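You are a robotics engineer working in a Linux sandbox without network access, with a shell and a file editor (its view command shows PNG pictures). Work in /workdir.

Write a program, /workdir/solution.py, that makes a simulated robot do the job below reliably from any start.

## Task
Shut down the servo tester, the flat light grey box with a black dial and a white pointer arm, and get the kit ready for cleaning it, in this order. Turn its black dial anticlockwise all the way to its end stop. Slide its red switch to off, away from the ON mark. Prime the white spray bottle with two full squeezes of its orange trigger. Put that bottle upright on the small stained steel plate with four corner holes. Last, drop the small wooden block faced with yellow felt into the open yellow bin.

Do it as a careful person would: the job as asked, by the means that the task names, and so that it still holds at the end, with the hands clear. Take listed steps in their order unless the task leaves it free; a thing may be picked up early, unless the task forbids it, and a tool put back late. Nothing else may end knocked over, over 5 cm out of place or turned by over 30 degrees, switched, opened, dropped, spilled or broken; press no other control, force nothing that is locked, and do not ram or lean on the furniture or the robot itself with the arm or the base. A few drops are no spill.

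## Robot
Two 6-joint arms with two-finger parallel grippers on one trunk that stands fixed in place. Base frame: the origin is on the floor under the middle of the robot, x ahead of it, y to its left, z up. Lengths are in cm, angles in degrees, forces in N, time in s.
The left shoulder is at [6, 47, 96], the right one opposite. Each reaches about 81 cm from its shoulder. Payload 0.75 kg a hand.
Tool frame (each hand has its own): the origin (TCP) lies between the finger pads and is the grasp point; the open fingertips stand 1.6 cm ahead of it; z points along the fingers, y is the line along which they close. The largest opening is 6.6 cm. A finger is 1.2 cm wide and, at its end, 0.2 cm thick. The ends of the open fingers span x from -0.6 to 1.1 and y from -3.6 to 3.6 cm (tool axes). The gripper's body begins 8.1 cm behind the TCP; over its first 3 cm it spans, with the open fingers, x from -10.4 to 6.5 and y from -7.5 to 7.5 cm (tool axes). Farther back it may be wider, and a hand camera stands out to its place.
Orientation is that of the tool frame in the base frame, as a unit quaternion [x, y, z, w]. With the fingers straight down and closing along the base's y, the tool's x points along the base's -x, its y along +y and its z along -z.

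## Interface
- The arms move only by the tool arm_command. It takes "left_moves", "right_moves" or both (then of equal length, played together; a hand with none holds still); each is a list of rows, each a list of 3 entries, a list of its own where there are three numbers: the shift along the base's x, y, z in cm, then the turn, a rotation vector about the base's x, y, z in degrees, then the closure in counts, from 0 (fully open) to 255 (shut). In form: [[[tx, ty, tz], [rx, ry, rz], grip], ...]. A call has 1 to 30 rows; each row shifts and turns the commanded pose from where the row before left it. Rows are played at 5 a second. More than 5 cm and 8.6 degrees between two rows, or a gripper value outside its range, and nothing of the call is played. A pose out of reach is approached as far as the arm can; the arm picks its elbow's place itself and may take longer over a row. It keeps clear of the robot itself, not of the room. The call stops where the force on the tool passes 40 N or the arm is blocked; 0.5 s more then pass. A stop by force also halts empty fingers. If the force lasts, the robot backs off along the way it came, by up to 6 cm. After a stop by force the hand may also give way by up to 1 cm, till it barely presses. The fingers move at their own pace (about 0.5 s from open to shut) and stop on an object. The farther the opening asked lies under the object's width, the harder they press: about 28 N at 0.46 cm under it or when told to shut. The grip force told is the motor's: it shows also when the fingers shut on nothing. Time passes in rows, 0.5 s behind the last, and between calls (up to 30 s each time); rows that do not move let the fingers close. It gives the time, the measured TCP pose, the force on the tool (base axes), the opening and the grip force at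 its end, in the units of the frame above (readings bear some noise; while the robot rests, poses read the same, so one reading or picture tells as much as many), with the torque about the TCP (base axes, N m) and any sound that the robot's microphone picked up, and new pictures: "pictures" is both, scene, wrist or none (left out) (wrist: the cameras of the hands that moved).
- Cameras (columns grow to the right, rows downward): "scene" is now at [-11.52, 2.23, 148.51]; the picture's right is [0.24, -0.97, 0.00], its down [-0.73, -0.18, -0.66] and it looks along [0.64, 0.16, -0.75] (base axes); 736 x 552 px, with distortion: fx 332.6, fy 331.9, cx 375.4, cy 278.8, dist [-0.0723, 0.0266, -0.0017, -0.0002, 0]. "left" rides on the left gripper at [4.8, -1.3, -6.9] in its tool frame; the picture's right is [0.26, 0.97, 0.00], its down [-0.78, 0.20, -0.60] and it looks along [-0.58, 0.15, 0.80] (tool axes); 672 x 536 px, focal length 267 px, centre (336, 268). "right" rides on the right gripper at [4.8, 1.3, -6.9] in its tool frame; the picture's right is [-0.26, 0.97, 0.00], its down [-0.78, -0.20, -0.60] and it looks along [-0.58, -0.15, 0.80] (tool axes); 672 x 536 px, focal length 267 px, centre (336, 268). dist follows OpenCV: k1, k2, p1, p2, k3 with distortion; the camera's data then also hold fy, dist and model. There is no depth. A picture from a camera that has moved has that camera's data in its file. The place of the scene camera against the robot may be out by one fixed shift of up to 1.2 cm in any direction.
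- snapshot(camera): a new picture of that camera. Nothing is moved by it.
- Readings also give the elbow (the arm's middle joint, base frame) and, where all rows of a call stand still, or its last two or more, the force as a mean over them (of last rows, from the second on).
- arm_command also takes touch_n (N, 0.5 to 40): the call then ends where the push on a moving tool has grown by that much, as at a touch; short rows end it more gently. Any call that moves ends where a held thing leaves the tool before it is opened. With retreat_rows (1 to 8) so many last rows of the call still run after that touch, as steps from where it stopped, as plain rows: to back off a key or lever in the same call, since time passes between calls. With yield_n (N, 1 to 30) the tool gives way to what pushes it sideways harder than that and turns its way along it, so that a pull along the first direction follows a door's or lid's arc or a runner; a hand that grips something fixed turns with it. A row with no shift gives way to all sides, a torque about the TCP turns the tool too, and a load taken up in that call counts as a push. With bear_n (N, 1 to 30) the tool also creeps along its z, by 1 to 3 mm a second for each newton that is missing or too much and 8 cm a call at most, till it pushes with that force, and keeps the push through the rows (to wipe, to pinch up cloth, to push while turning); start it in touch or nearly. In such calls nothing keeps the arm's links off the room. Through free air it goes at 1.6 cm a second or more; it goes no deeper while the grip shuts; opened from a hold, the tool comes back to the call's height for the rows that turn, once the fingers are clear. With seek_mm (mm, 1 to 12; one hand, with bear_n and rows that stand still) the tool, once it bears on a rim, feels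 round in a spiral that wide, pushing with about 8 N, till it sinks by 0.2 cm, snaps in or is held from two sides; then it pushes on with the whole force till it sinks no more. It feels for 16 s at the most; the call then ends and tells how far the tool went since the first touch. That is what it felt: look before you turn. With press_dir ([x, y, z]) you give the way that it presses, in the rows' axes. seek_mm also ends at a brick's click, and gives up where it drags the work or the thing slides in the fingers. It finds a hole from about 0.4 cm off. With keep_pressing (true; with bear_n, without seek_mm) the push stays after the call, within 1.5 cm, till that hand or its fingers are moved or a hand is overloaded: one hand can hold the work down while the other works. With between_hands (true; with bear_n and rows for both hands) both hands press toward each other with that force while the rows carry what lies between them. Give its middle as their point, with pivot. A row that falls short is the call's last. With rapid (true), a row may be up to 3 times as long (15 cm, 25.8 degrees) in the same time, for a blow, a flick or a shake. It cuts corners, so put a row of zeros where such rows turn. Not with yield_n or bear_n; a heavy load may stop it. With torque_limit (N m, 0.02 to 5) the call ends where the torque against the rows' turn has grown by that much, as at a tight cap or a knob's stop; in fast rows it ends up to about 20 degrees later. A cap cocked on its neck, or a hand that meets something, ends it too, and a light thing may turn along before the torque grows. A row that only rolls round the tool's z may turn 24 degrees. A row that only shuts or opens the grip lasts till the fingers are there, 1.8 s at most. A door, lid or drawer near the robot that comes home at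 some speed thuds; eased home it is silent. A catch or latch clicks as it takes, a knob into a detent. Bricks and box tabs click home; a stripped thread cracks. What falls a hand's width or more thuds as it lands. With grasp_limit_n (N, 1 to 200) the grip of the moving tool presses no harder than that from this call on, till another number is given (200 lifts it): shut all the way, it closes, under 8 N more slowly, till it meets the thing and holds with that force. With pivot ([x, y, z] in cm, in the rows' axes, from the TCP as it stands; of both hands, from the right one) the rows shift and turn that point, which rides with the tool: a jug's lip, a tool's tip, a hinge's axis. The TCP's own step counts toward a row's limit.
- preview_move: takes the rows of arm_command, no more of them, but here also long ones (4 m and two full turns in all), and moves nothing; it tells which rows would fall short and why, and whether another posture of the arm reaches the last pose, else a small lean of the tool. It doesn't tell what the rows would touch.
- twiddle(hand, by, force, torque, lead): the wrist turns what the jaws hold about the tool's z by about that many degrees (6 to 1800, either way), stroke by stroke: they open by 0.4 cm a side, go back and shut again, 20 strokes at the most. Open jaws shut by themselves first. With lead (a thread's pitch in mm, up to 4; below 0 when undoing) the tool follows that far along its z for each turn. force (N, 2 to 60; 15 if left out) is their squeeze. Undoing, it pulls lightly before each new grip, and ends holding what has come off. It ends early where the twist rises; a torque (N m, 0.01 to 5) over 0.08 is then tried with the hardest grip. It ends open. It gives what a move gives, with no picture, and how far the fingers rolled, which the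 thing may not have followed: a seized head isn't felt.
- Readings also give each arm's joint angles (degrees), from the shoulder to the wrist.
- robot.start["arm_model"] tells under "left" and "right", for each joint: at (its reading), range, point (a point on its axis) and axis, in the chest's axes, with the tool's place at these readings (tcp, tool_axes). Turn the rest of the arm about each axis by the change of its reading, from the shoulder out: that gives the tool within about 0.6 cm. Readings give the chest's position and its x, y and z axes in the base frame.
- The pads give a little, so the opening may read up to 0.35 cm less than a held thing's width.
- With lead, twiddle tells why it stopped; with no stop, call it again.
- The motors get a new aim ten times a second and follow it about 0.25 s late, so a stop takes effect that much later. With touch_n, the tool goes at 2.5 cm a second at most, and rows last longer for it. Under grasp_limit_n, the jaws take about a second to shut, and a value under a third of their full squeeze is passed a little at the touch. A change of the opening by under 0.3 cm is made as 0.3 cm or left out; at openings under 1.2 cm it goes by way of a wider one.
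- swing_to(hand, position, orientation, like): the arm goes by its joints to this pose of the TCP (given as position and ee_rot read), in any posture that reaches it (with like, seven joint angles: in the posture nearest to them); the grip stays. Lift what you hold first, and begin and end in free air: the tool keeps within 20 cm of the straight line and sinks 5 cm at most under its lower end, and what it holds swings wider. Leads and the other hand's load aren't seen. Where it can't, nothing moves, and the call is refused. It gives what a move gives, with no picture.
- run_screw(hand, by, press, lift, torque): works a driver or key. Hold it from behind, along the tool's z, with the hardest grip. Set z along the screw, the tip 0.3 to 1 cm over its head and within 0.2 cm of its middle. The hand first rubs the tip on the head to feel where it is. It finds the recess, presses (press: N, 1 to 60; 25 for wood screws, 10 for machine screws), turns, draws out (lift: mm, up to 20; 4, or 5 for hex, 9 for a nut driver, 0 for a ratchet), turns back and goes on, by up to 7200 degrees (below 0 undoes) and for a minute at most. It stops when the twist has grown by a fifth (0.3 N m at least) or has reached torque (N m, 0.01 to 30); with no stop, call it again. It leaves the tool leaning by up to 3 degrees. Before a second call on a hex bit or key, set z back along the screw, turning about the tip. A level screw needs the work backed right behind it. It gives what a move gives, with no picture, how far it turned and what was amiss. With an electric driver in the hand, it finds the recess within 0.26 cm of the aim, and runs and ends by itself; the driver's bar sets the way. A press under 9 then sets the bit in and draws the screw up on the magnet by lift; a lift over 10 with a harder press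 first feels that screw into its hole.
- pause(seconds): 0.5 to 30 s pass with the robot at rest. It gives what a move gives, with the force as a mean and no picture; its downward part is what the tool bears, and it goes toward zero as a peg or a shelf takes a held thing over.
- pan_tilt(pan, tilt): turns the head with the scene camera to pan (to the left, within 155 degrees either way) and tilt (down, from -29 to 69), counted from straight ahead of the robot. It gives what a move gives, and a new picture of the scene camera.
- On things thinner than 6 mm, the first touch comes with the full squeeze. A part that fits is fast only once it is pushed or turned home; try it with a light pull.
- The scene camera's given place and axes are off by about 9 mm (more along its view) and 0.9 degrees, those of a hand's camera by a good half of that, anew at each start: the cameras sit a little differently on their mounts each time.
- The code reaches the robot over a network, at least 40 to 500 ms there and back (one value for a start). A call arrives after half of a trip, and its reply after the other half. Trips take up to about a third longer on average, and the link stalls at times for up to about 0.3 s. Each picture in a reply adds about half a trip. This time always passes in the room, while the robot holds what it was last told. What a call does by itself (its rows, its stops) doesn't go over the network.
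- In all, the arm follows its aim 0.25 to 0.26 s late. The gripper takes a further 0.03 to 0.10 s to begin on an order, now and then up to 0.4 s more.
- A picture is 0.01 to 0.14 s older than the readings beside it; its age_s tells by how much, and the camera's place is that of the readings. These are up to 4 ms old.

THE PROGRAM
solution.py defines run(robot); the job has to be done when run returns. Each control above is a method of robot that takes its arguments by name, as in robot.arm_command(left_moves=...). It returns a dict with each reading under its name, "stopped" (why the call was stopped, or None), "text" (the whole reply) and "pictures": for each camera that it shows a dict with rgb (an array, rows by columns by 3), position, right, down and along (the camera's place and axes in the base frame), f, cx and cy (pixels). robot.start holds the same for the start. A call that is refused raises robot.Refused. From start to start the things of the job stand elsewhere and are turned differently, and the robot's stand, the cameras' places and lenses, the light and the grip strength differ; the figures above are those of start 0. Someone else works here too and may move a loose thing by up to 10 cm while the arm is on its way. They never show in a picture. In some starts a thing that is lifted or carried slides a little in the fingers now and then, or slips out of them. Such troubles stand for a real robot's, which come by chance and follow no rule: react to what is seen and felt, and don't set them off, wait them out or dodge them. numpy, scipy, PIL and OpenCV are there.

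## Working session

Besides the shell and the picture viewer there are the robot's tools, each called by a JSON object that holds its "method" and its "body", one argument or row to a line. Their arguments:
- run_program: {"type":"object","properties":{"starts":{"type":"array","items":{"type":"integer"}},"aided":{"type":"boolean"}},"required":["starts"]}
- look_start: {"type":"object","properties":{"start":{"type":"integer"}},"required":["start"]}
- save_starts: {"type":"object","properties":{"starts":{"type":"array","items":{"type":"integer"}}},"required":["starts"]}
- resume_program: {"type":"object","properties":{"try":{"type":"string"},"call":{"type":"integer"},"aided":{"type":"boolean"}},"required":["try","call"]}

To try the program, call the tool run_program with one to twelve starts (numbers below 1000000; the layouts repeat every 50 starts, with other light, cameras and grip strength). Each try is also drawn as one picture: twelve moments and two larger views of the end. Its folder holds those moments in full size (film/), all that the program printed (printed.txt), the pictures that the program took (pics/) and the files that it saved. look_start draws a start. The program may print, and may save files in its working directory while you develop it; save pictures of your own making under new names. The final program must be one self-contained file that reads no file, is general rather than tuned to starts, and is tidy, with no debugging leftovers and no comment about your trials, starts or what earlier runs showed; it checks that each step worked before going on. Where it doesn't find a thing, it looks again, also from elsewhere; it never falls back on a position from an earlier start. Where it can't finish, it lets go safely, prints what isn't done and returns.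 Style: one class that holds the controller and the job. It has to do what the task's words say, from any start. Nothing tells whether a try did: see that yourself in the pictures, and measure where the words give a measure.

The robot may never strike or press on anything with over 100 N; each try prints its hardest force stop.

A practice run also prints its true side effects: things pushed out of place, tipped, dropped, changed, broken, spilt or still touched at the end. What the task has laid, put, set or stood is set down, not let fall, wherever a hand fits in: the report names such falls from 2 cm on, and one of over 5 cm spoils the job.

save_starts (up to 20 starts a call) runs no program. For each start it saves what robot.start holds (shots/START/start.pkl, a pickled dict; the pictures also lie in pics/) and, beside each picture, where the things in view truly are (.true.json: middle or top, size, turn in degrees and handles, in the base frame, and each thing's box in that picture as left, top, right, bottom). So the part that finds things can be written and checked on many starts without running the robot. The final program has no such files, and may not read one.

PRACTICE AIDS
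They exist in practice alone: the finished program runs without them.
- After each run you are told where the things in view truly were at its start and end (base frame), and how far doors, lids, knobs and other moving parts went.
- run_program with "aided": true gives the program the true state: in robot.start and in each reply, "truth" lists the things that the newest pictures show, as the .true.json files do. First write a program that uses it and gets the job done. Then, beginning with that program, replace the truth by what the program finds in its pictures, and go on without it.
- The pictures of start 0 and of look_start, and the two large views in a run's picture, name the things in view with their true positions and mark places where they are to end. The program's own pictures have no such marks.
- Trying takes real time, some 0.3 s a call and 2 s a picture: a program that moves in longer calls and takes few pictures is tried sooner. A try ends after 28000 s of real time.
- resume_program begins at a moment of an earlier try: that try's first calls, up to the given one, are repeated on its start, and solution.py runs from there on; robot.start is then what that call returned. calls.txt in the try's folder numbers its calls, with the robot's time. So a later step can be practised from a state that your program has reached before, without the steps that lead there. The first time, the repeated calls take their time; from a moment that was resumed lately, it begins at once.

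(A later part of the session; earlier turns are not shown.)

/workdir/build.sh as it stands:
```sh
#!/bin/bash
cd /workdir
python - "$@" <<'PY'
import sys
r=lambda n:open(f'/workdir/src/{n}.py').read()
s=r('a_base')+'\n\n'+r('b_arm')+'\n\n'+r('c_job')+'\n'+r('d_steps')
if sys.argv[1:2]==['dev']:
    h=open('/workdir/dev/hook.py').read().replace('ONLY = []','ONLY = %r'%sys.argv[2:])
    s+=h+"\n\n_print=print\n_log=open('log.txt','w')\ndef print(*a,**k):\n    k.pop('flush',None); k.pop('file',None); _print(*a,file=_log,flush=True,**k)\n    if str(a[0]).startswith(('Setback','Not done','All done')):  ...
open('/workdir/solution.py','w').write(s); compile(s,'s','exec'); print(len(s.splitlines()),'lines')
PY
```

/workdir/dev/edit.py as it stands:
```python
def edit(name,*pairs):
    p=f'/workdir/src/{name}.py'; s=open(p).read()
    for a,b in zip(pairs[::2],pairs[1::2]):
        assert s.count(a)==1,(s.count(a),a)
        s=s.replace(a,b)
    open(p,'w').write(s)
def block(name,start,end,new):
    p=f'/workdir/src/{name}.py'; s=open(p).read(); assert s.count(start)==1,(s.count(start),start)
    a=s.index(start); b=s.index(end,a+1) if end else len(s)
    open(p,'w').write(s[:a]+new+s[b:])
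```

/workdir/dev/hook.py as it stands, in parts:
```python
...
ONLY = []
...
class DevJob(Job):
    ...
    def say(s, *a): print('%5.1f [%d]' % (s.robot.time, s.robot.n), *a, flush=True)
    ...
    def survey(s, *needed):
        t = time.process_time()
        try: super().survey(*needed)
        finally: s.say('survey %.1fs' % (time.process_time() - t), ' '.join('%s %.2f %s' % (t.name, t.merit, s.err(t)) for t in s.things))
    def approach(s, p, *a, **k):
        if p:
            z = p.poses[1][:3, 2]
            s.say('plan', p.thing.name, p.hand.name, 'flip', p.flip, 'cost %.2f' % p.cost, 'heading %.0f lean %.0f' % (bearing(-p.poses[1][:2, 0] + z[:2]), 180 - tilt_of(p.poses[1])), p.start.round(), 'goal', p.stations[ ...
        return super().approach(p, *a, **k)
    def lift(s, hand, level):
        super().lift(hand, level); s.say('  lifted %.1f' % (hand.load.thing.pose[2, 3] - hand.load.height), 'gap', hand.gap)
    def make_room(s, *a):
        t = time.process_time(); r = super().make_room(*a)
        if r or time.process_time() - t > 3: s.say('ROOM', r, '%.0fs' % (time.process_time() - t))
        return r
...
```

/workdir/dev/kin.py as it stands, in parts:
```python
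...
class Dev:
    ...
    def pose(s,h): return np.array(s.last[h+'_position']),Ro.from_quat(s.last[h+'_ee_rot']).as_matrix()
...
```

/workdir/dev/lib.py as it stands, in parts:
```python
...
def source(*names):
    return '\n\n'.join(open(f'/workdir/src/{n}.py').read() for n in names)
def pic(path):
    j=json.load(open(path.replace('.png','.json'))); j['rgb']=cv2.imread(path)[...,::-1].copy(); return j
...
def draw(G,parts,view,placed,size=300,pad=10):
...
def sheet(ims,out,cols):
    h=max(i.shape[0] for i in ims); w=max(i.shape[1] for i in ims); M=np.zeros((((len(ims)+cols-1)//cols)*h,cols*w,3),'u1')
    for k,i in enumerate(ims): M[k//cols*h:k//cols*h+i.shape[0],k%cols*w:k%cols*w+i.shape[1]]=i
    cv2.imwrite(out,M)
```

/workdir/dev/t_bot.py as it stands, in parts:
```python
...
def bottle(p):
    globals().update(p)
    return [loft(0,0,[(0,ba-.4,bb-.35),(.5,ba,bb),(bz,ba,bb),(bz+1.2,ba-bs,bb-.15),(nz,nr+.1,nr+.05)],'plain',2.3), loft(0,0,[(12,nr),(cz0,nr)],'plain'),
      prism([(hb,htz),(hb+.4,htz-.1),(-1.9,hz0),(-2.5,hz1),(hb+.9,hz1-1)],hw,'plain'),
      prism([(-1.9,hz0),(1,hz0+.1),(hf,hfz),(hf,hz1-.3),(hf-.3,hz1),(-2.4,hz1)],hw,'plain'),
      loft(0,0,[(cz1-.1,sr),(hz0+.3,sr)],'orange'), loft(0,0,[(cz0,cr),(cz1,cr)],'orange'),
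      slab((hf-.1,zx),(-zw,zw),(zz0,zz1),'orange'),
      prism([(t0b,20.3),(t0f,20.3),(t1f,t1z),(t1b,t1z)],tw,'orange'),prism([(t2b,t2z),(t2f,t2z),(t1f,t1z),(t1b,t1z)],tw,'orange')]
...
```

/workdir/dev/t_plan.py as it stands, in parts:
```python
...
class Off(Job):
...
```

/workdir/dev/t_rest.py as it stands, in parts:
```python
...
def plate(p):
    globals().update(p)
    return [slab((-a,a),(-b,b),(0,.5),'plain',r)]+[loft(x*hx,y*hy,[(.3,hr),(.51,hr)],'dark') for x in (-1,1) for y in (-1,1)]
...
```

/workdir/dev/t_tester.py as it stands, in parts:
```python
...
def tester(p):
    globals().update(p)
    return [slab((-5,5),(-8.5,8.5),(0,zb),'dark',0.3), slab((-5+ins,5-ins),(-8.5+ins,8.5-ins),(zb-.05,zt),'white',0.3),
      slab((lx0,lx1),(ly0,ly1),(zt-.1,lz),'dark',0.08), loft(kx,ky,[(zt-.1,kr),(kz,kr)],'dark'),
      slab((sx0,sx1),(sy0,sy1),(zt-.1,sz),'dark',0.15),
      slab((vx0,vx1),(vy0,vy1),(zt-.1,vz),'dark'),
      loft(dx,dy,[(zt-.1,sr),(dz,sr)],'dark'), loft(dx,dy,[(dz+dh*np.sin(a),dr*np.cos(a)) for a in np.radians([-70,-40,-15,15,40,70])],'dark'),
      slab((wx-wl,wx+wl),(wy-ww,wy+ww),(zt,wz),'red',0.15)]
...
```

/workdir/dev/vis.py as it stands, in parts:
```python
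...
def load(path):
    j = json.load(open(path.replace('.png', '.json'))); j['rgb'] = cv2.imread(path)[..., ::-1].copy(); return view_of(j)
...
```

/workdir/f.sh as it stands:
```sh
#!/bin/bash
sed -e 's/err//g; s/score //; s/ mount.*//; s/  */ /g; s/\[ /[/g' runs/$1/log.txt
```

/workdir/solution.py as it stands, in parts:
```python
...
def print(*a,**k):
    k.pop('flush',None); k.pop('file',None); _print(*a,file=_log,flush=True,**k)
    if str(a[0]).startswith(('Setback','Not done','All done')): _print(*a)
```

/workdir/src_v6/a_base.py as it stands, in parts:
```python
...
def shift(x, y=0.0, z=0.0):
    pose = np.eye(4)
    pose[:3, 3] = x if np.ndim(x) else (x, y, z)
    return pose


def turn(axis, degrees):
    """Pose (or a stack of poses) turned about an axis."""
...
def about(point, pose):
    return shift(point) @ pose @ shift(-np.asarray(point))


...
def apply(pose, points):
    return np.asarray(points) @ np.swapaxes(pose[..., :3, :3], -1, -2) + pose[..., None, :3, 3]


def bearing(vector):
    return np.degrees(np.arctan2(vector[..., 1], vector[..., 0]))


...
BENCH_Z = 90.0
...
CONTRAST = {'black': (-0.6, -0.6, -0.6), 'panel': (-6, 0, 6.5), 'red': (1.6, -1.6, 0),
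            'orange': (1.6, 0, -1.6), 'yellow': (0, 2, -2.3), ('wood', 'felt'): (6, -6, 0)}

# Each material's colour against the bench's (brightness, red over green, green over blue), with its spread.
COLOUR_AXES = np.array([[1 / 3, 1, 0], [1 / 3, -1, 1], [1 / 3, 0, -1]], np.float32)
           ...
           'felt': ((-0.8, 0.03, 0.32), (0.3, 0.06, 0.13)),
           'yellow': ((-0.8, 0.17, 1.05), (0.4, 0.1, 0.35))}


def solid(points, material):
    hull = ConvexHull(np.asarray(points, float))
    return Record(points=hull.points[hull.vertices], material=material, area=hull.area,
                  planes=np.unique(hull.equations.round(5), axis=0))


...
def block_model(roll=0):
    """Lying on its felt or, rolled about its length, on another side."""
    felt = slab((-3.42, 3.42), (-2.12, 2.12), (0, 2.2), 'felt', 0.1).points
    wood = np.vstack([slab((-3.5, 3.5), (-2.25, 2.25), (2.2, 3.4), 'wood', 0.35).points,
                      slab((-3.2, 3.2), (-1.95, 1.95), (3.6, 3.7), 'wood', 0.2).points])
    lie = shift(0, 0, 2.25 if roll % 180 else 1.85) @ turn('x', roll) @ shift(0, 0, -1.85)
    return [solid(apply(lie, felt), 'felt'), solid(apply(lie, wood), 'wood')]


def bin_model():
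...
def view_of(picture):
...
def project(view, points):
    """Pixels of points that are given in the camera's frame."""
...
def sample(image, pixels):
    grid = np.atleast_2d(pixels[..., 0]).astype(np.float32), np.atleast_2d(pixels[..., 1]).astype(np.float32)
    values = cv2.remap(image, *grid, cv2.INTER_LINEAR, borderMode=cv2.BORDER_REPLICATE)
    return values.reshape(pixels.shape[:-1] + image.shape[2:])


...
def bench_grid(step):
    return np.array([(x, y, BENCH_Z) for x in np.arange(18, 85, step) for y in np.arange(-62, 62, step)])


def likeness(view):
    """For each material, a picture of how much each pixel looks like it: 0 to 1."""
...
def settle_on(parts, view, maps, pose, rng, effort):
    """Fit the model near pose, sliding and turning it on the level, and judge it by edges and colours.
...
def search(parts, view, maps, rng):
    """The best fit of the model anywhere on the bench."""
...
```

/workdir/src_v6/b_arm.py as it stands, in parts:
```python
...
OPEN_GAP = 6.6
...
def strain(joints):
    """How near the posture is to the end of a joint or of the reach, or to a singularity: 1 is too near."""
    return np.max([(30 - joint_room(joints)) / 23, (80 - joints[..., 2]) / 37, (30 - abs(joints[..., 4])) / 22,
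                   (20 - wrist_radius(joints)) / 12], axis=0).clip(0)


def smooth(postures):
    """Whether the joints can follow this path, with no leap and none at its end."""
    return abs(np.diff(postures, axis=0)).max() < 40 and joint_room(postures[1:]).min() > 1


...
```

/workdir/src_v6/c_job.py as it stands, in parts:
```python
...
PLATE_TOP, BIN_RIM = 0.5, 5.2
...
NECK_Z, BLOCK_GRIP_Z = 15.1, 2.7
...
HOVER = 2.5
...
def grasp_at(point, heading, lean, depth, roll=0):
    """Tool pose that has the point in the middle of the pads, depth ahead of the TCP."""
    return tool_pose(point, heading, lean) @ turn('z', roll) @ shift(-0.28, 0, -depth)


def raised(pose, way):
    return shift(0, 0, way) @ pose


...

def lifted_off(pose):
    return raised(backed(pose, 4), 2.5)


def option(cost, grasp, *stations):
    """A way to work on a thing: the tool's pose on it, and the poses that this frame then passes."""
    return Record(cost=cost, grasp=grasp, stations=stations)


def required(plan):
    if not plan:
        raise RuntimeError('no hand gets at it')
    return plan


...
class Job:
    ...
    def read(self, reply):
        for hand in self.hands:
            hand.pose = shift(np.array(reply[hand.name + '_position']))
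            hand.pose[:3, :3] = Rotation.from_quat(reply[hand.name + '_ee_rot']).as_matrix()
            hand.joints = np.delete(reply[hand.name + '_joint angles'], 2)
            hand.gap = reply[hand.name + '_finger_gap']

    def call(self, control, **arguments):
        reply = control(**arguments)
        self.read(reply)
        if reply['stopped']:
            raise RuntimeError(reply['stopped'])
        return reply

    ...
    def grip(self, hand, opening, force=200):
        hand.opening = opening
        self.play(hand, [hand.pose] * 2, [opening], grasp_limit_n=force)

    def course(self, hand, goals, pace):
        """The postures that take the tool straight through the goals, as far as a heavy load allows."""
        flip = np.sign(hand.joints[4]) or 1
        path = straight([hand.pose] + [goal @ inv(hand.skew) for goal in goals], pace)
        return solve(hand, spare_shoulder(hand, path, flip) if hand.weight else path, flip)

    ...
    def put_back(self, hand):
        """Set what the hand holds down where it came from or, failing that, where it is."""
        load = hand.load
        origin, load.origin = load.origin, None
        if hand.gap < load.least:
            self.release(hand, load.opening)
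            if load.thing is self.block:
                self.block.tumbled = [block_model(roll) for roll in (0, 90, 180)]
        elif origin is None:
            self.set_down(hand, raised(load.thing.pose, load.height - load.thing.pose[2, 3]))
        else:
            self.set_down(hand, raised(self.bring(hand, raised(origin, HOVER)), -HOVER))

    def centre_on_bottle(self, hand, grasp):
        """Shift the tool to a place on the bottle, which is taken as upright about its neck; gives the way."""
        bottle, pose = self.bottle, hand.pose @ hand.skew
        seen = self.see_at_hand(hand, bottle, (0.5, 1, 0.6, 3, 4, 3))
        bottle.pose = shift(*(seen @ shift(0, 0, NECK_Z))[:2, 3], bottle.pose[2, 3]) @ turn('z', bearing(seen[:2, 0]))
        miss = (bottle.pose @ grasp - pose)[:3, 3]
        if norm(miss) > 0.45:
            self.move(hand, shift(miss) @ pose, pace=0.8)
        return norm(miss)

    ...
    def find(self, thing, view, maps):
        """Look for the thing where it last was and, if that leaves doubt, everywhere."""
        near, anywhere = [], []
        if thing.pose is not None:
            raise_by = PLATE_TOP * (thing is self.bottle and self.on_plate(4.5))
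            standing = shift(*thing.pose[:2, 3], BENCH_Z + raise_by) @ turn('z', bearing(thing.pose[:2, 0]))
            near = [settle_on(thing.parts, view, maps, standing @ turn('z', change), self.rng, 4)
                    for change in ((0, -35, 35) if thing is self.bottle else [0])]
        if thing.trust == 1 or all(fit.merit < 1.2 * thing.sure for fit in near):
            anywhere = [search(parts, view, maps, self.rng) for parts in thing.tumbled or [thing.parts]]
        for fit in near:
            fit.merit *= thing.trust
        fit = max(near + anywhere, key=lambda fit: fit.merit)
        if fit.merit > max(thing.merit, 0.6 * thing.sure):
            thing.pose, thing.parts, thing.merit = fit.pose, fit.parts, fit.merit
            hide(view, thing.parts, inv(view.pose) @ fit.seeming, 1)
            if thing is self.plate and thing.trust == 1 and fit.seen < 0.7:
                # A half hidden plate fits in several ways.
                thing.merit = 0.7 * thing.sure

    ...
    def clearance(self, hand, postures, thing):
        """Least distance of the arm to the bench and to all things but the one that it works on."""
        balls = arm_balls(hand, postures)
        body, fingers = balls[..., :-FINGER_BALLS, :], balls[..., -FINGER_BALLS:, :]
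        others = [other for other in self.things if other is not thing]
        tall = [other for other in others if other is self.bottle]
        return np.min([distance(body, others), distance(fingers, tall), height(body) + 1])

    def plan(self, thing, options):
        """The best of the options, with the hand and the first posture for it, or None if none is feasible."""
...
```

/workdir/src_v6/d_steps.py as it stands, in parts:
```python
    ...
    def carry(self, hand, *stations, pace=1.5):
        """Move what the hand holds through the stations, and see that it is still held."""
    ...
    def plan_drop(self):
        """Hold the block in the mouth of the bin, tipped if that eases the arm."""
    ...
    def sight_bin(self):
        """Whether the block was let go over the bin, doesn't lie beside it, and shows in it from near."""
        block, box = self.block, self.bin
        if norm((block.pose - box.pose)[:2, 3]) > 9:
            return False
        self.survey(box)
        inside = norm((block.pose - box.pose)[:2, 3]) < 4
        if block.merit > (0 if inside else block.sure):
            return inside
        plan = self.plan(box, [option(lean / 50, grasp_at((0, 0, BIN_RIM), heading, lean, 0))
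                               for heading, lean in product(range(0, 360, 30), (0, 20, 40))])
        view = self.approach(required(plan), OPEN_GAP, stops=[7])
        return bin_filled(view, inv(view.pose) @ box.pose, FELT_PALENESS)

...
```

View /workdir/m.png

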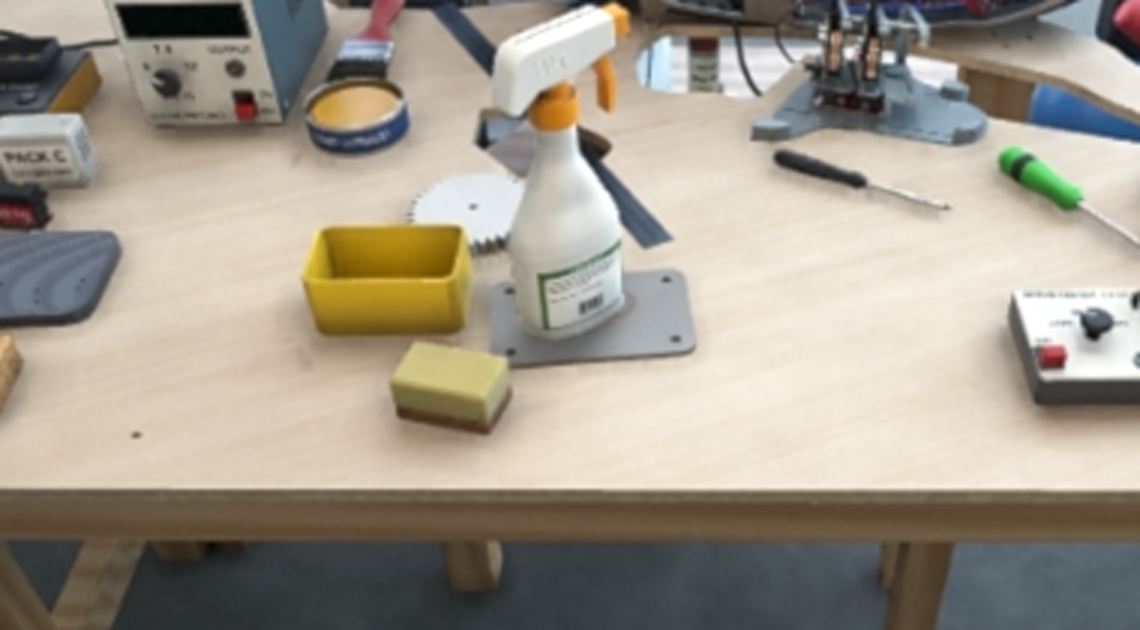

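```bash
cd /workdir && sed -n '/^def locate/,$p' src/a_base.py; grep -H "MOVED  block" runs/*/log.txt | awk '$NF>60' | cut -c1-170
```

```text
def locate(parts, view, place, cov, rng, effort=8):
    """Fit the model to the picture.

    place maps states, expected to have zero mean and covariance cov, to poses in the camera's frame.
    Random states are tried in ever narrower swarms, and the best are refined.
    """
    size, root = len(cov), np.linalg.cholesky(cov)
    points, normals, weights = outline(parts, view, place(np.zeros(size)), 160)
    if len(points) < 10:
        return Record(state=np.zeros(size), cov=cov, score=0.0, seen=0.0)
    states = np.zeros((effort, size))
    for scale in (1, 0.4, 0.15):
        swarm = states[:, None] + scale * rng.standard_normal((effort, 160, size)) @ root.T
        pixels = project(view, apply(place(swarm.reshape(-1, size)), points))
        blur = np.clip(0.25 * np.median(pixels[:160].std(0)), 1.5, 8)
        step = sample(view.log, pixels - blur * normals) - sample(view.log, pixels + blur * normals)
        merit = np.where(sample(view.hidden, pixels), 0.25, edge_strength(step, weights))
        merit = merit.mean(1).reshape(effort, -1)
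        states = swarm[np.arange(effort), merit.argmax(1)]
    best = states[np.argsort(-merit.max(1))[:(effort + 2) // 3]]
    reaches = (6, 4, 3, 2, 2) if effort > 1 else (4, 3, 2)
    return max((refine(parts, view, place, cov, state, reaches) for state in best), key=lambda fit: fit.score)


def bench_grid(step):
    return np.array([(x, y, BENCH_Z) for x in np.arange(18, 85, step) for y in np.arange(-62, 62, step)])


def likeness(view):
    """For each material, a picture of how much each pixel looks like it: 0 to 1."""
    grid = bench_grid(2)
    pixels = project(view, apply(inv(view.pose), grid[(abs(grid[:, :2] - (57, 0)) < (12, 45)).all(1)]))
    tones = sample(view.log, pixels[sample(view.hidden, pixels) == 0])
    bench = np.median(tones[tones.sum(1) >= np.median(tones.sum(1))], axis=0)
    colour = (view.log - bench) @ COLOUR_AXES
    return {name: np.where(view.hidden, 0.1, np.exp(-0.5 * (((colour - mean) / spread) ** 2).sum(-1)))
            .astype(np.float32) for name, (mean, spread) in COLOURS.items()}


def colour_merit(parts, view, maps, pose, shifts, rng, count=24):
    """How well the picture's colours suit the model at pose, moved by each of the shifts."""
    points = np.vstack([rng.dirichlet(np.full(len(part.points), 4 / len(part.points)), 3 * count) @ part.points
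                        for part in parts])
    owner = np.repeat(np.arange(len(parts)), 3 * count)
    seen = first_hit(parts, (inv(pose) @ view.pose)[:3, 3], points) == owner
    materials = np.array([part.material for part in parts])[owner]
    areas = np.array([part.area for part in parts])[owner]
    merits, weights = [], []
    for material in np.unique(materials[seen]):
        group = seen & (materials == material)
        chosen = apply(pose, rng.choice(points[group], count, p=areas[group] / areas[group].sum()))
        pixels = project(view, apply(inv(view.pose), chosen + shifts[:, None]))
        share = 1 - 0.8 * sample(view.hidden, pixels)
        merits.append(np.average(sample(maps[material], pixels), axis=1, weights=share))
        weights.append(areas[group].sum() ** 0.3)
    return np.exp(np.average(np.log(np.array(merits) + 0.05), axis=0, weights=weights))


def settle_on(parts, view, maps, pose, rng, effort):
    """Fit the model near pose, sliding and turning it on the level, and judge it by edges and colours.

    A camera's place is least sure along its view, so the model may also seem some percent nearer or farther.
    """
    def moved(state):
        return about(pose[:3, 3], twist(state[..., :3] @ np.eye(6)[[0, 1, 5]])) @ pose

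    def seeming(state):
        return twist(state[..., 3:] / 100 * np.r_[(pose - view.pose)[:3, 3], 0, 0, 0]) @ moved(state)

    fit = locate(parts, view, lambda state: inv(view.pose) @ seeming(state), np.diag([1.2, 1.2, 14, 2.5]) ** 2,
                 rng, effort)
    fit.pose, fit.seeming, fit.parts = moved(fit.state), seeming(fit.state), parts
    colour = colour_merit(parts, view, maps, fit.seeming, np.zeros((1, 3)), rng, 40 * effort)[0]
    fit.merit = fit.score * colour * min(1, fit.seen / 0.5)
    return fit


def search(parts, view, maps, rng):
    """The best fit of the model anywhere on the bench."""
    shifts = bench_grid(1.5) - (50, 0, BENCH_Z)
    poses = [shift(50, 0, BENCH_Z) @ turn('z', yaw) for yaw in range(0, 360, 20)]
    merits = np.array([colour_merit(parts, view, maps, pose, shifts, rng) for pose in poses])
    fits, worst = [], 0.5 * merits.max()
    while len(fits) < 30 and merits.max() > worst:
        i, j = np.unravel_index(merits.argmax(), merits.shape)
        fits.append(settle_on(parts, view, maps, shift(shifts[j]) @ poses[i], rng, 1))
        near = norm(shifts - shifts[j], axis=1) < 3
        merits[:, near] *= 0.97
        merits[np.ix_(np.arange(i - 1, i + 2) % len(poses), near)] = 0
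    fits.sort(key=lambda fit: -fit.merit)
    return max((settle_on(parts, view, maps, fit.pose, rng, 4) for fit in fits[:3]), key=lambda fit: fit.merit)


def dial_mark(view, placed):
    """Bearing of the dial's white mark on the tester, or None if it doesn't show."""
    angles, offsets = np.arange(-180, 180, 1.5), np.linspace(-0.24, 0.24, 13)
    stripes = np.array([(r, side, 0) for side in (-0.19, 0, 0.19) for r in np.linspace(0.05, 0.85, 9)])
    marks = np.array([apply(turn('z', angle), stripes) for angle in angles]).reshape(-1, 3)
    centres = np.array([(x, y, 0.55) for x, y in product(offsets, offsets)]) + DIAL
    pixels = project(view, apply(placed, centres[:, None] + marks))
    tone = sample(view.log, pixels).mean(-1).reshape(len(centres), len(angles), 3, -1)
    ridge = (tone[:, :, 1] - np.maximum(tone[:, :, 0], tone[:, :, 2])).mean(-1).max(0)
    return angles[ridge.argmax()] if ridge.max() > 0.25 else None


def switch_travel(view, placed, rng):
    """How far the red switch stands from ON, or None if it doesn't show."""
    knob = tester_model(SWITCH_TRAVEL / 2)[-1:]
    fit = locate(knob, view, lambda state: placed @ twist(-state * np.eye(6)[0]), np.array([[0.25]]), rng, 2)
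    return SWITCH_TRAVEL / 2 + fit.state[0] if fit.score * fit.seen > 0.2 else None


def bin_filled(view, placed, paleness):
    """Whether much of the bin's inside has less than that share of the yellow that its rim has."""
    inside = [(x, y, 3) for x in np.linspace(-4, 4, 17) for y in np.linspace(-2, 2, 9)]
    rim = [(x, y, 4.8) for x in np.linspace(-4.5, 4.5, 19) for y in (-3.2, 3.2)]
    yellow = []
    for points in (inside, rim):
        pixels = project(view, apply(placed, points))
        yellow.append((sample(view.log, pixels) @ COLOUR_AXES[:, 2])[sample(view.hidden, pixels) == 0])
    return min(map(len, yellow)) > 10 and np.mean(yellow[0] < paleness * np.median(yellow[1])) > 0.25
runs/033_start15/log.txt:      [237] MOVED  block [ 37.8  32.5 115.3] > [ 4.8 72.1  3.6] yaw 172.0 > 141.0 97
runs/033_start15/log.txt:      [238] MOVED  block [ 4.8 72.1  3.6] > [ 9.8 78.6  2.2] yaw 141.0 > 82.0 90
runs/047_start332/log.txt:      [231] MOVED  block [51.7  8.5 92.8] > [52.8 18.3 91.8] yaw -73.0 > -105.0 180
```

```bash
cd /workdir && cat > dev/t_tumble.py <<'E'
import sys; sys.path.insert(0,'/workdir/dev')
import lib,glob,re
from lib import *
G={}; exec(source('a_base','b_arm','c_job'),G); globals().update(G)
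rng=np.random.default_rng(0)
f='runs/047_start332/pics/284_scene.png'
view=view_of(pic(f)); maps=likeness(view)
grid = bench_grid(2)
pixels = project(view, apply(inv(view.pose), grid[(abs(grid[:, :2] - (57, 0)) < (12, 45)).all(1)]))
tones = sample(view.log, pixels[sample(view.hidden, pixels) == 0])
bench = np.median(tones[tones.sum(1) >= np.median(tones.sum(1))], axis=0)
col=(view.log-bench)@COLOUR_AXES
for n,(x,y) in dict(felt_top=(450,368),felt_side=(445,402),wood_side=(440,420),wood_end=(500,405)).items(): print(n,col[120+y//3,140+x//3])
ims=[]
for roll in (0,90,180):
    parts=block_model(roll); fit=search(parts,view,maps,rng); print(roll,'merit %.2f score %.2f'%(fit.merit,fit.score),fit.pose[:3,3],bearing(fit.pose[:2,0]))
    fit=settle_on(parts,view,maps,shift(53.5,18.3,90)@turn('z',-105),rng,4); print('   near: merit %.2f score %.2f'%(fit.merit,fit.score),fit.pose[:3,3],bearing(fit.pose[:2,0]))
    ims.append(draw(G,parts,view,inv(view.pose)@fit.seeming))
sheet(ims,'m.png',3)
E
rm -f m.png; OMP_NUM_THREADS=1 python3 dev/t_tumble.py
```

```text
felt_top [-0.24  0.01  0.29]
felt_side [-0.83  0.07  0.36]
wood_side [-1.3   0.24  0.3 ]
wood_end [-0.67  0.07  0.13]
0 merit 0.11 score 0.34 [ 18.72 -50.24  90.  ] 117.35700851812004
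   near: merit 0.05 score 0.39 [55.64 18.38 90.  ] -105.43191862894524
90 merit 0.14 score 0.58 [55.38 18.51 90.  ] 75.2616380995327
   near: merit 0.04 score 0.41 [55.11 18.42 90.  ] -104.60044522586863
180 merit 0.11 score 0.58 [55.6  18.39 90.  ] 74.77471894249821
   near: merit 0.12 score 0.56 [55.49 18.35 90.  ] -105.25838424465356
```

View /workdir/m.png

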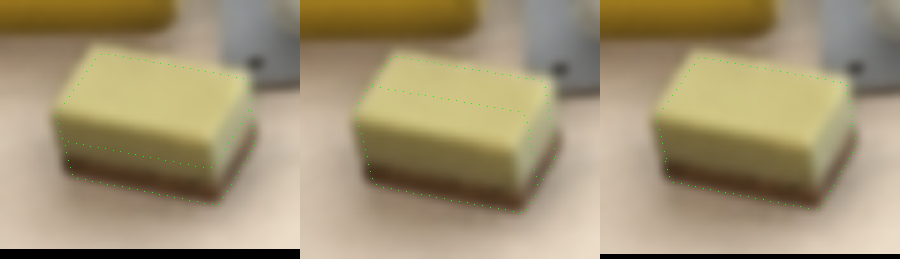

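```bash
cd /workdir && python3 - <<'E'
import sys; sys.path.insert(0,'/workdir/dev')
from edit import *
edit('a_base', """            'orange': (1.6, 0, -1.6), 'yellow': (0, 2, -2.3), ('wood', 'felt'): (6, -6, 0)}
""", """            'orange': (1.6, 0, -1.6), 'yellow': (0, 2, -2.3), ('wood', 'felt'): (6, -6, 0),
            ('shaded wood', 'lit felt'): (6, -6, 0), ('lit felt', 'shaded wood'): (-6, 6, 0)}
""", """           'yellow': ((-0.8, 0.17, 1.05), (0.4, 0.1, 0.35))}
""", """           'shaded wood': ((-0.9, 0.2, 0.22), (0.45, 0.07, 0.1)),
           'lit felt': ((-0.45, 0.02, 0.31), (0.4, 0.05, 0.1)),
           'yellow': ((-0.8, 0.17, 1.05), (0.4, 0.1, 0.35))}
""", """    return [solid(apply(lie, felt), 'felt'), solid(apply(lie, wood), 'wood')]
""", """    if not roll:
        return [solid(felt, 'felt'), solid(wood, 'wood')]
    return [solid(apply(lie, wood), 'shaded wood'), solid(apply(lie, felt), 'lit felt')]
""")
edit('a_base', """    lie = shift(0, 0, 2.25 if roll % 180 else 1.85) @ turn('x', roll) @ shift(0, 0, -1.85)
    if not roll:
        return [solid(felt, 'felt'), solid(wood, 'wood')]
""", """    if not roll:
        return [solid(felt, 'felt'), solid(wood, 'wood')]
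    lie = shift(0, 0, 2.25 if roll % 180 else 1.85) @ turn('x', roll) @ shift(0, 0, -1.85)
""")
E
rm -f m.png; OMP_NUM_THREADS=1 python3 dev/t_tumble.py
cat > dev/t_332.py <<'E'
import sys; sys.path.insert(0,'/workdir/dev')
from t_plan import *
j=Off(0,0)
j.bin.pose=shift(64.2,25.6,90)@turn('z',90); j.bottle.pose=shift(65.4,9.9,90.5)@turn('z',302); j.plate.pose=shift(62.2,8.9,90)@turn('z',-83); j.tester.pose=shift(58,-32,90)
for name,bp in (('air',shift(60.7,23.2,99)@turn('z',-85)@turn('x',21)),('down',shift(60.7,23.2,90)@turn('z',-85)),('true',shift(52.8,18.3,90)@turn('z',-105))):
    j.block.pose=bp
    for leans,d in (((0,20,40),0),((0,20,40,55),5)):
        p=j.plan(j.bin,[option(lean/50,grasp_at((0,0,BIN_RIM),h,lean,d)) for h,lean in product(range(0,360,30),leans)])
        print(name,leans,d,p and round(p.cost,2))
p=j.plan_drop(); print('drop',p and p.cost)
E
OMP_NUM_THREADS=1 python3 dev/t_332.py; ./f.sh 047_start335 | sed -n '/== slide/,/== prime/p' | cut -c1-170 | grep -v 'servo horn'
```

```text
felt_top [-0.24  0.01  0.29]
felt_side [-0.83  0.07  0.36]
wood_side [-1.3   0.24  0.3 ]
wood_end [-0.67  0.07  0.13]
0 merit 0.11 score 0.34 [ 18.72 -50.24  90.  ] 117.35700851812004
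   near: merit 0.05 score 0.39 [55.64 18.38 90.  ] -105.43191862894524
90 merit 0.17 score 0.45 [ 23.69 -60.57  90.  ] -147.83848781426994
   near: merit 0.16 score 0.56 [55.11 18.43 90.  ] -104.52419306027512
180 merit 0.38 score 0.57 [55.53 18.33 90.  ] 74.94763994849181
   near: merit 0.35 score 0.54 [55.39 18.32 90.  ] -104.89462331279809
air (0, 20, 40) 0 None
air (0, 20, 40, 55) 5 7.77
down (0, 20, 40) 0 1.48
down (0, 20, 40, 55) 5 0.8
true (0, 20, 40) 0 0.83
true (0, 20, 40, 55) 5 0.8
drop 7.211152139674775
 64.8 [51] == slide the switch to off
 64.8 [52] survey 1.3s bottle 0.49 (0.4 -1.3 0.0 y0 t0) block 0.90 (0.5 -1.7 0.0 y-3 t0) bin 0.56 (-0.2 -2.2 0.0 y-8 t0) tester 0.43 (0.3 -1.1 0.0 y-1 t0) plate 0.25 (0.1
 64.8 [52] plan tester right flip 1 cost 0.74 heading 1 lean 36 [35. -9. 109. -25. 52. 45.] goal [52. -36.]
 69.5 [56] look tester 0.50 seen 1.00 (0.6 -0.7 -0.0 y-2 t0) d [0.36 0.45 -0.02 -1.02] skew [-0.8 -0.5 -0.3 1.2 -2. -0.7]
 71.9 [59] look tester 0.40 seen 0.98 (0.6 -0.9 -0.0 y-3 t0) d [-0.06 -0.24 -0. -1. ] skew [-0.8 -0.4 -0.3 1.2 -1.9 -0.2]
 73.5 [61] look tester 0.31 seen 0.89 (0.5 -1.0 -0.0 y-3 t0) d [-0.05 -0.08 -0. -0.3 ] skew [-0.7 -0.3 -0.2 1. -1.7 0. ]
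 switch_travel 0.013111048168515826
 78.3 [66] closed in, miss [-0.12 0.05 -0.08] [0.1 0.3 -0.1] 
 80.3 [68] pinch gap 1.84
 [69] MOVED tester [52.9 -35. 92.7] > [52. -35.3 92.7] yaw -88.0 > -90.0 0
 82.4 [69] slow move miss [-0.5 0.22 -0.02] gap 1.84
 [70] MOVED tester [52. -35.3 92.7] > [51.1 -34.9 92.7] yaw -90.0 > -92.0 0
 86.2 [74] look tester 0.31 seen 0.89 (1.3 -0.9 -0.0 y-2 t0) d [-1.12 0.09 0. -2.76] skew [-1.1 -0.2 -0.4 1.1 -2.6 -0.6]
 switch_travel 0.03692945784057411
Setback (slide the switch to off): the switch is not at off
 91.5 [77] == slide the switch to off
 91.5 [78] survey 1.6s bottle 0.48 (0.6 -1.2 0.0 y0 t0) block 0.87 (0.8 -1.5 0.0 y-3 t0) bin 0.53 (0.0 -2.1 0.0 y-7 t0) tester 0.45 (0.6 -1.1 0.0 y0 t0) plate 0.27 (0.4 -
 91.5 [78] plan tester right flip 1 cost 0.72 heading 88 lean 36 [-1. 14. 81. 36. 86. -92.] goal [51. -36.]
 [79] heard : click
 96.5 [82] look tester 0.59 seen 0.99 (0.5 -1.0 0.0 y-0 t0) d [-0.11 0.05 0. -0.12] skew [1.2 -0. 0. 0.1 3.3 0.1]
 99.0 [85] look tester 0.58 seen 0.99 (0.5 -1.0 0.0 y-0 t0) d [-0.04 -0. 0. -0.17] skew [1.2 -0. 0.1 -0. 3.2 -0. ]
100.3 [87] look tester 0.65 seen 0.99 (0.4 -1.0 0.0 y-0 t0) d [-0.08 -0.01 0. -0.01] skew [1.1 0. 0.1 -0.3 3.1 -0.2]
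 switch_travel 0.04207449167503996
102.3 [89] closed in, miss [0.01 -0.01 0.01] [-0.2 -0. 0.1] 
104.3 [91] pinch gap 1.1
 [92] MOVED tester [51.1 -34.9 92.7] > [52.2 -34.9 92.7] yaw -92.0 > -93.0 0
105.8 [92] slow move miss [0.07 -0.07 -0.06] gap 1.1
 [93] heard : click
108.2 [93] slow move miss [-0.3 -0. 0.03] gap 1.1
111.8 [98] look tester 0.65 seen 1.00 (0.4 -1.0 0.0 y-1 t0) d [-0.35 0.04 -0. 0.55] skew [1.1 0. 0.1 -0.3 3.1 -0.1]
 switch_travel 0.944916270699306
111.8 [98] -> True
116.6 [101] == prime the bottle
```

```bash
cd /workdir && python3 - <<'E'
import sys; sys.path.insert(0,'/workdir/dev')
from edit import *
edit('c_job', """                self.block.tumbled = [block_model(roll) for roll in (0, 90, 180)]
""", """                self.block.pose = level_at(self.block.pose, BENCH_Z)
                self.block.tumbled = [block_model(roll) for roll in (0, 90, 180)]
""", """            standing = shift(*thing.pose[:2, 3], BENCH_Z + raise_by) @ turn('z', bearing(thing.pose[:2, 0]))
""", """            standing = level_at(thing.pose, BENCH_Z + raise_by)
""", """def lifted_off(pose):
""", """def level_at(pose, z):
    return shift(*pose[:2, 3], z) @ turn('z', bearing(pose[:2, 0]))


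def lifted_off(pose):
""", """        bottle.pose = shift(*(seen @ shift(0, 0, NECK_Z))[:2, 3], bottle.pose[2, 3]) @ turn('z', bearing(seen[:2, 0]))
""", """        bottle.pose = level_at(seen @ shift(0, 0, NECK_Z), bottle.pose[2, 3])
""")
edit('d_steps', """        plan = self.plan(box, [option(lean / 50, grasp_at((0, 0, BIN_RIM), heading, lean, 0))
                               for heading, lean in product(range(0, 360, 30), (0, 20, 40))])
        view = self.approach(required(plan), OPEN_GAP, stops=[7])
""", """        plan = self.plan(box, [option((lean / 35) ** 2, grasp_at((0, 0, BIN_RIM), heading, lean, 2))
                               for heading, lean in product(range(0, 360, 30), (0, 20, 40, 55))])
        if not plan:
            return False
        view = self.approach(plan, OPEN_GAP, stops=[5])
""")
p='/workdir/dev/hook.py'; s=open(p).read()
s=s.replace("    def make_room(s, *a):", '''    tumbles = 0
    def keep_bottle(s):
        return True if 'tumble' in ONLY else super().keep_bottle()
    def bring(s, hand, goal):
        if 'tumble' in ONLY and hand.load.thing is s.block and s.block_taken and not s.tumbles:
            s.tumbles = 1; rng = np.random.default_rng(int(abs(s.robot.start['left_position'][0] * 1000 + s.robot.start['right_position'][1] * 100)))
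            s.lift(hand, HOVER); start = s.block.pose
            for _ in range(200):
                pose = raised(start, rng.uniform(2, 5)) @ about((0, 0, 1.85), turn('x', rng.choice([-1, 1]) * rng.uniform(45, 70)))
                q = s.course(hand, [raised(start, 4) @ hand.load.grasp, pose @ hand.load.grasp], 3)
                if smooth(q) and strain(q).max() < 1 and s.clearance(hand, q, s.block) > 1: break
            else: return super().bring(hand, goal)
            s.carry(hand, raised(start, 4), pose); s.grip(hand, OPEN_GAP); s.call(s.robot.pause, seconds=1); s.grip(hand, 0)
            raise RuntimeError('test drop')
        return super().bring(hand, goal)
    def make_room(s, *a):''')
s=s.replace("s.say('survey %.1fs' % (time.process_time() - t),","s.say('survey %.1fs' % (time.process_time() - t), 'roll %d' % (90 * [m is s.block.parts for m in s.block.tumbled].index(True)) if any(m is s.block.parts for m in s.block.tumbled) else '',")
open(p,'w').write(s)
E
./build.sh dev drop tumble
```

```text
1666 lines
```

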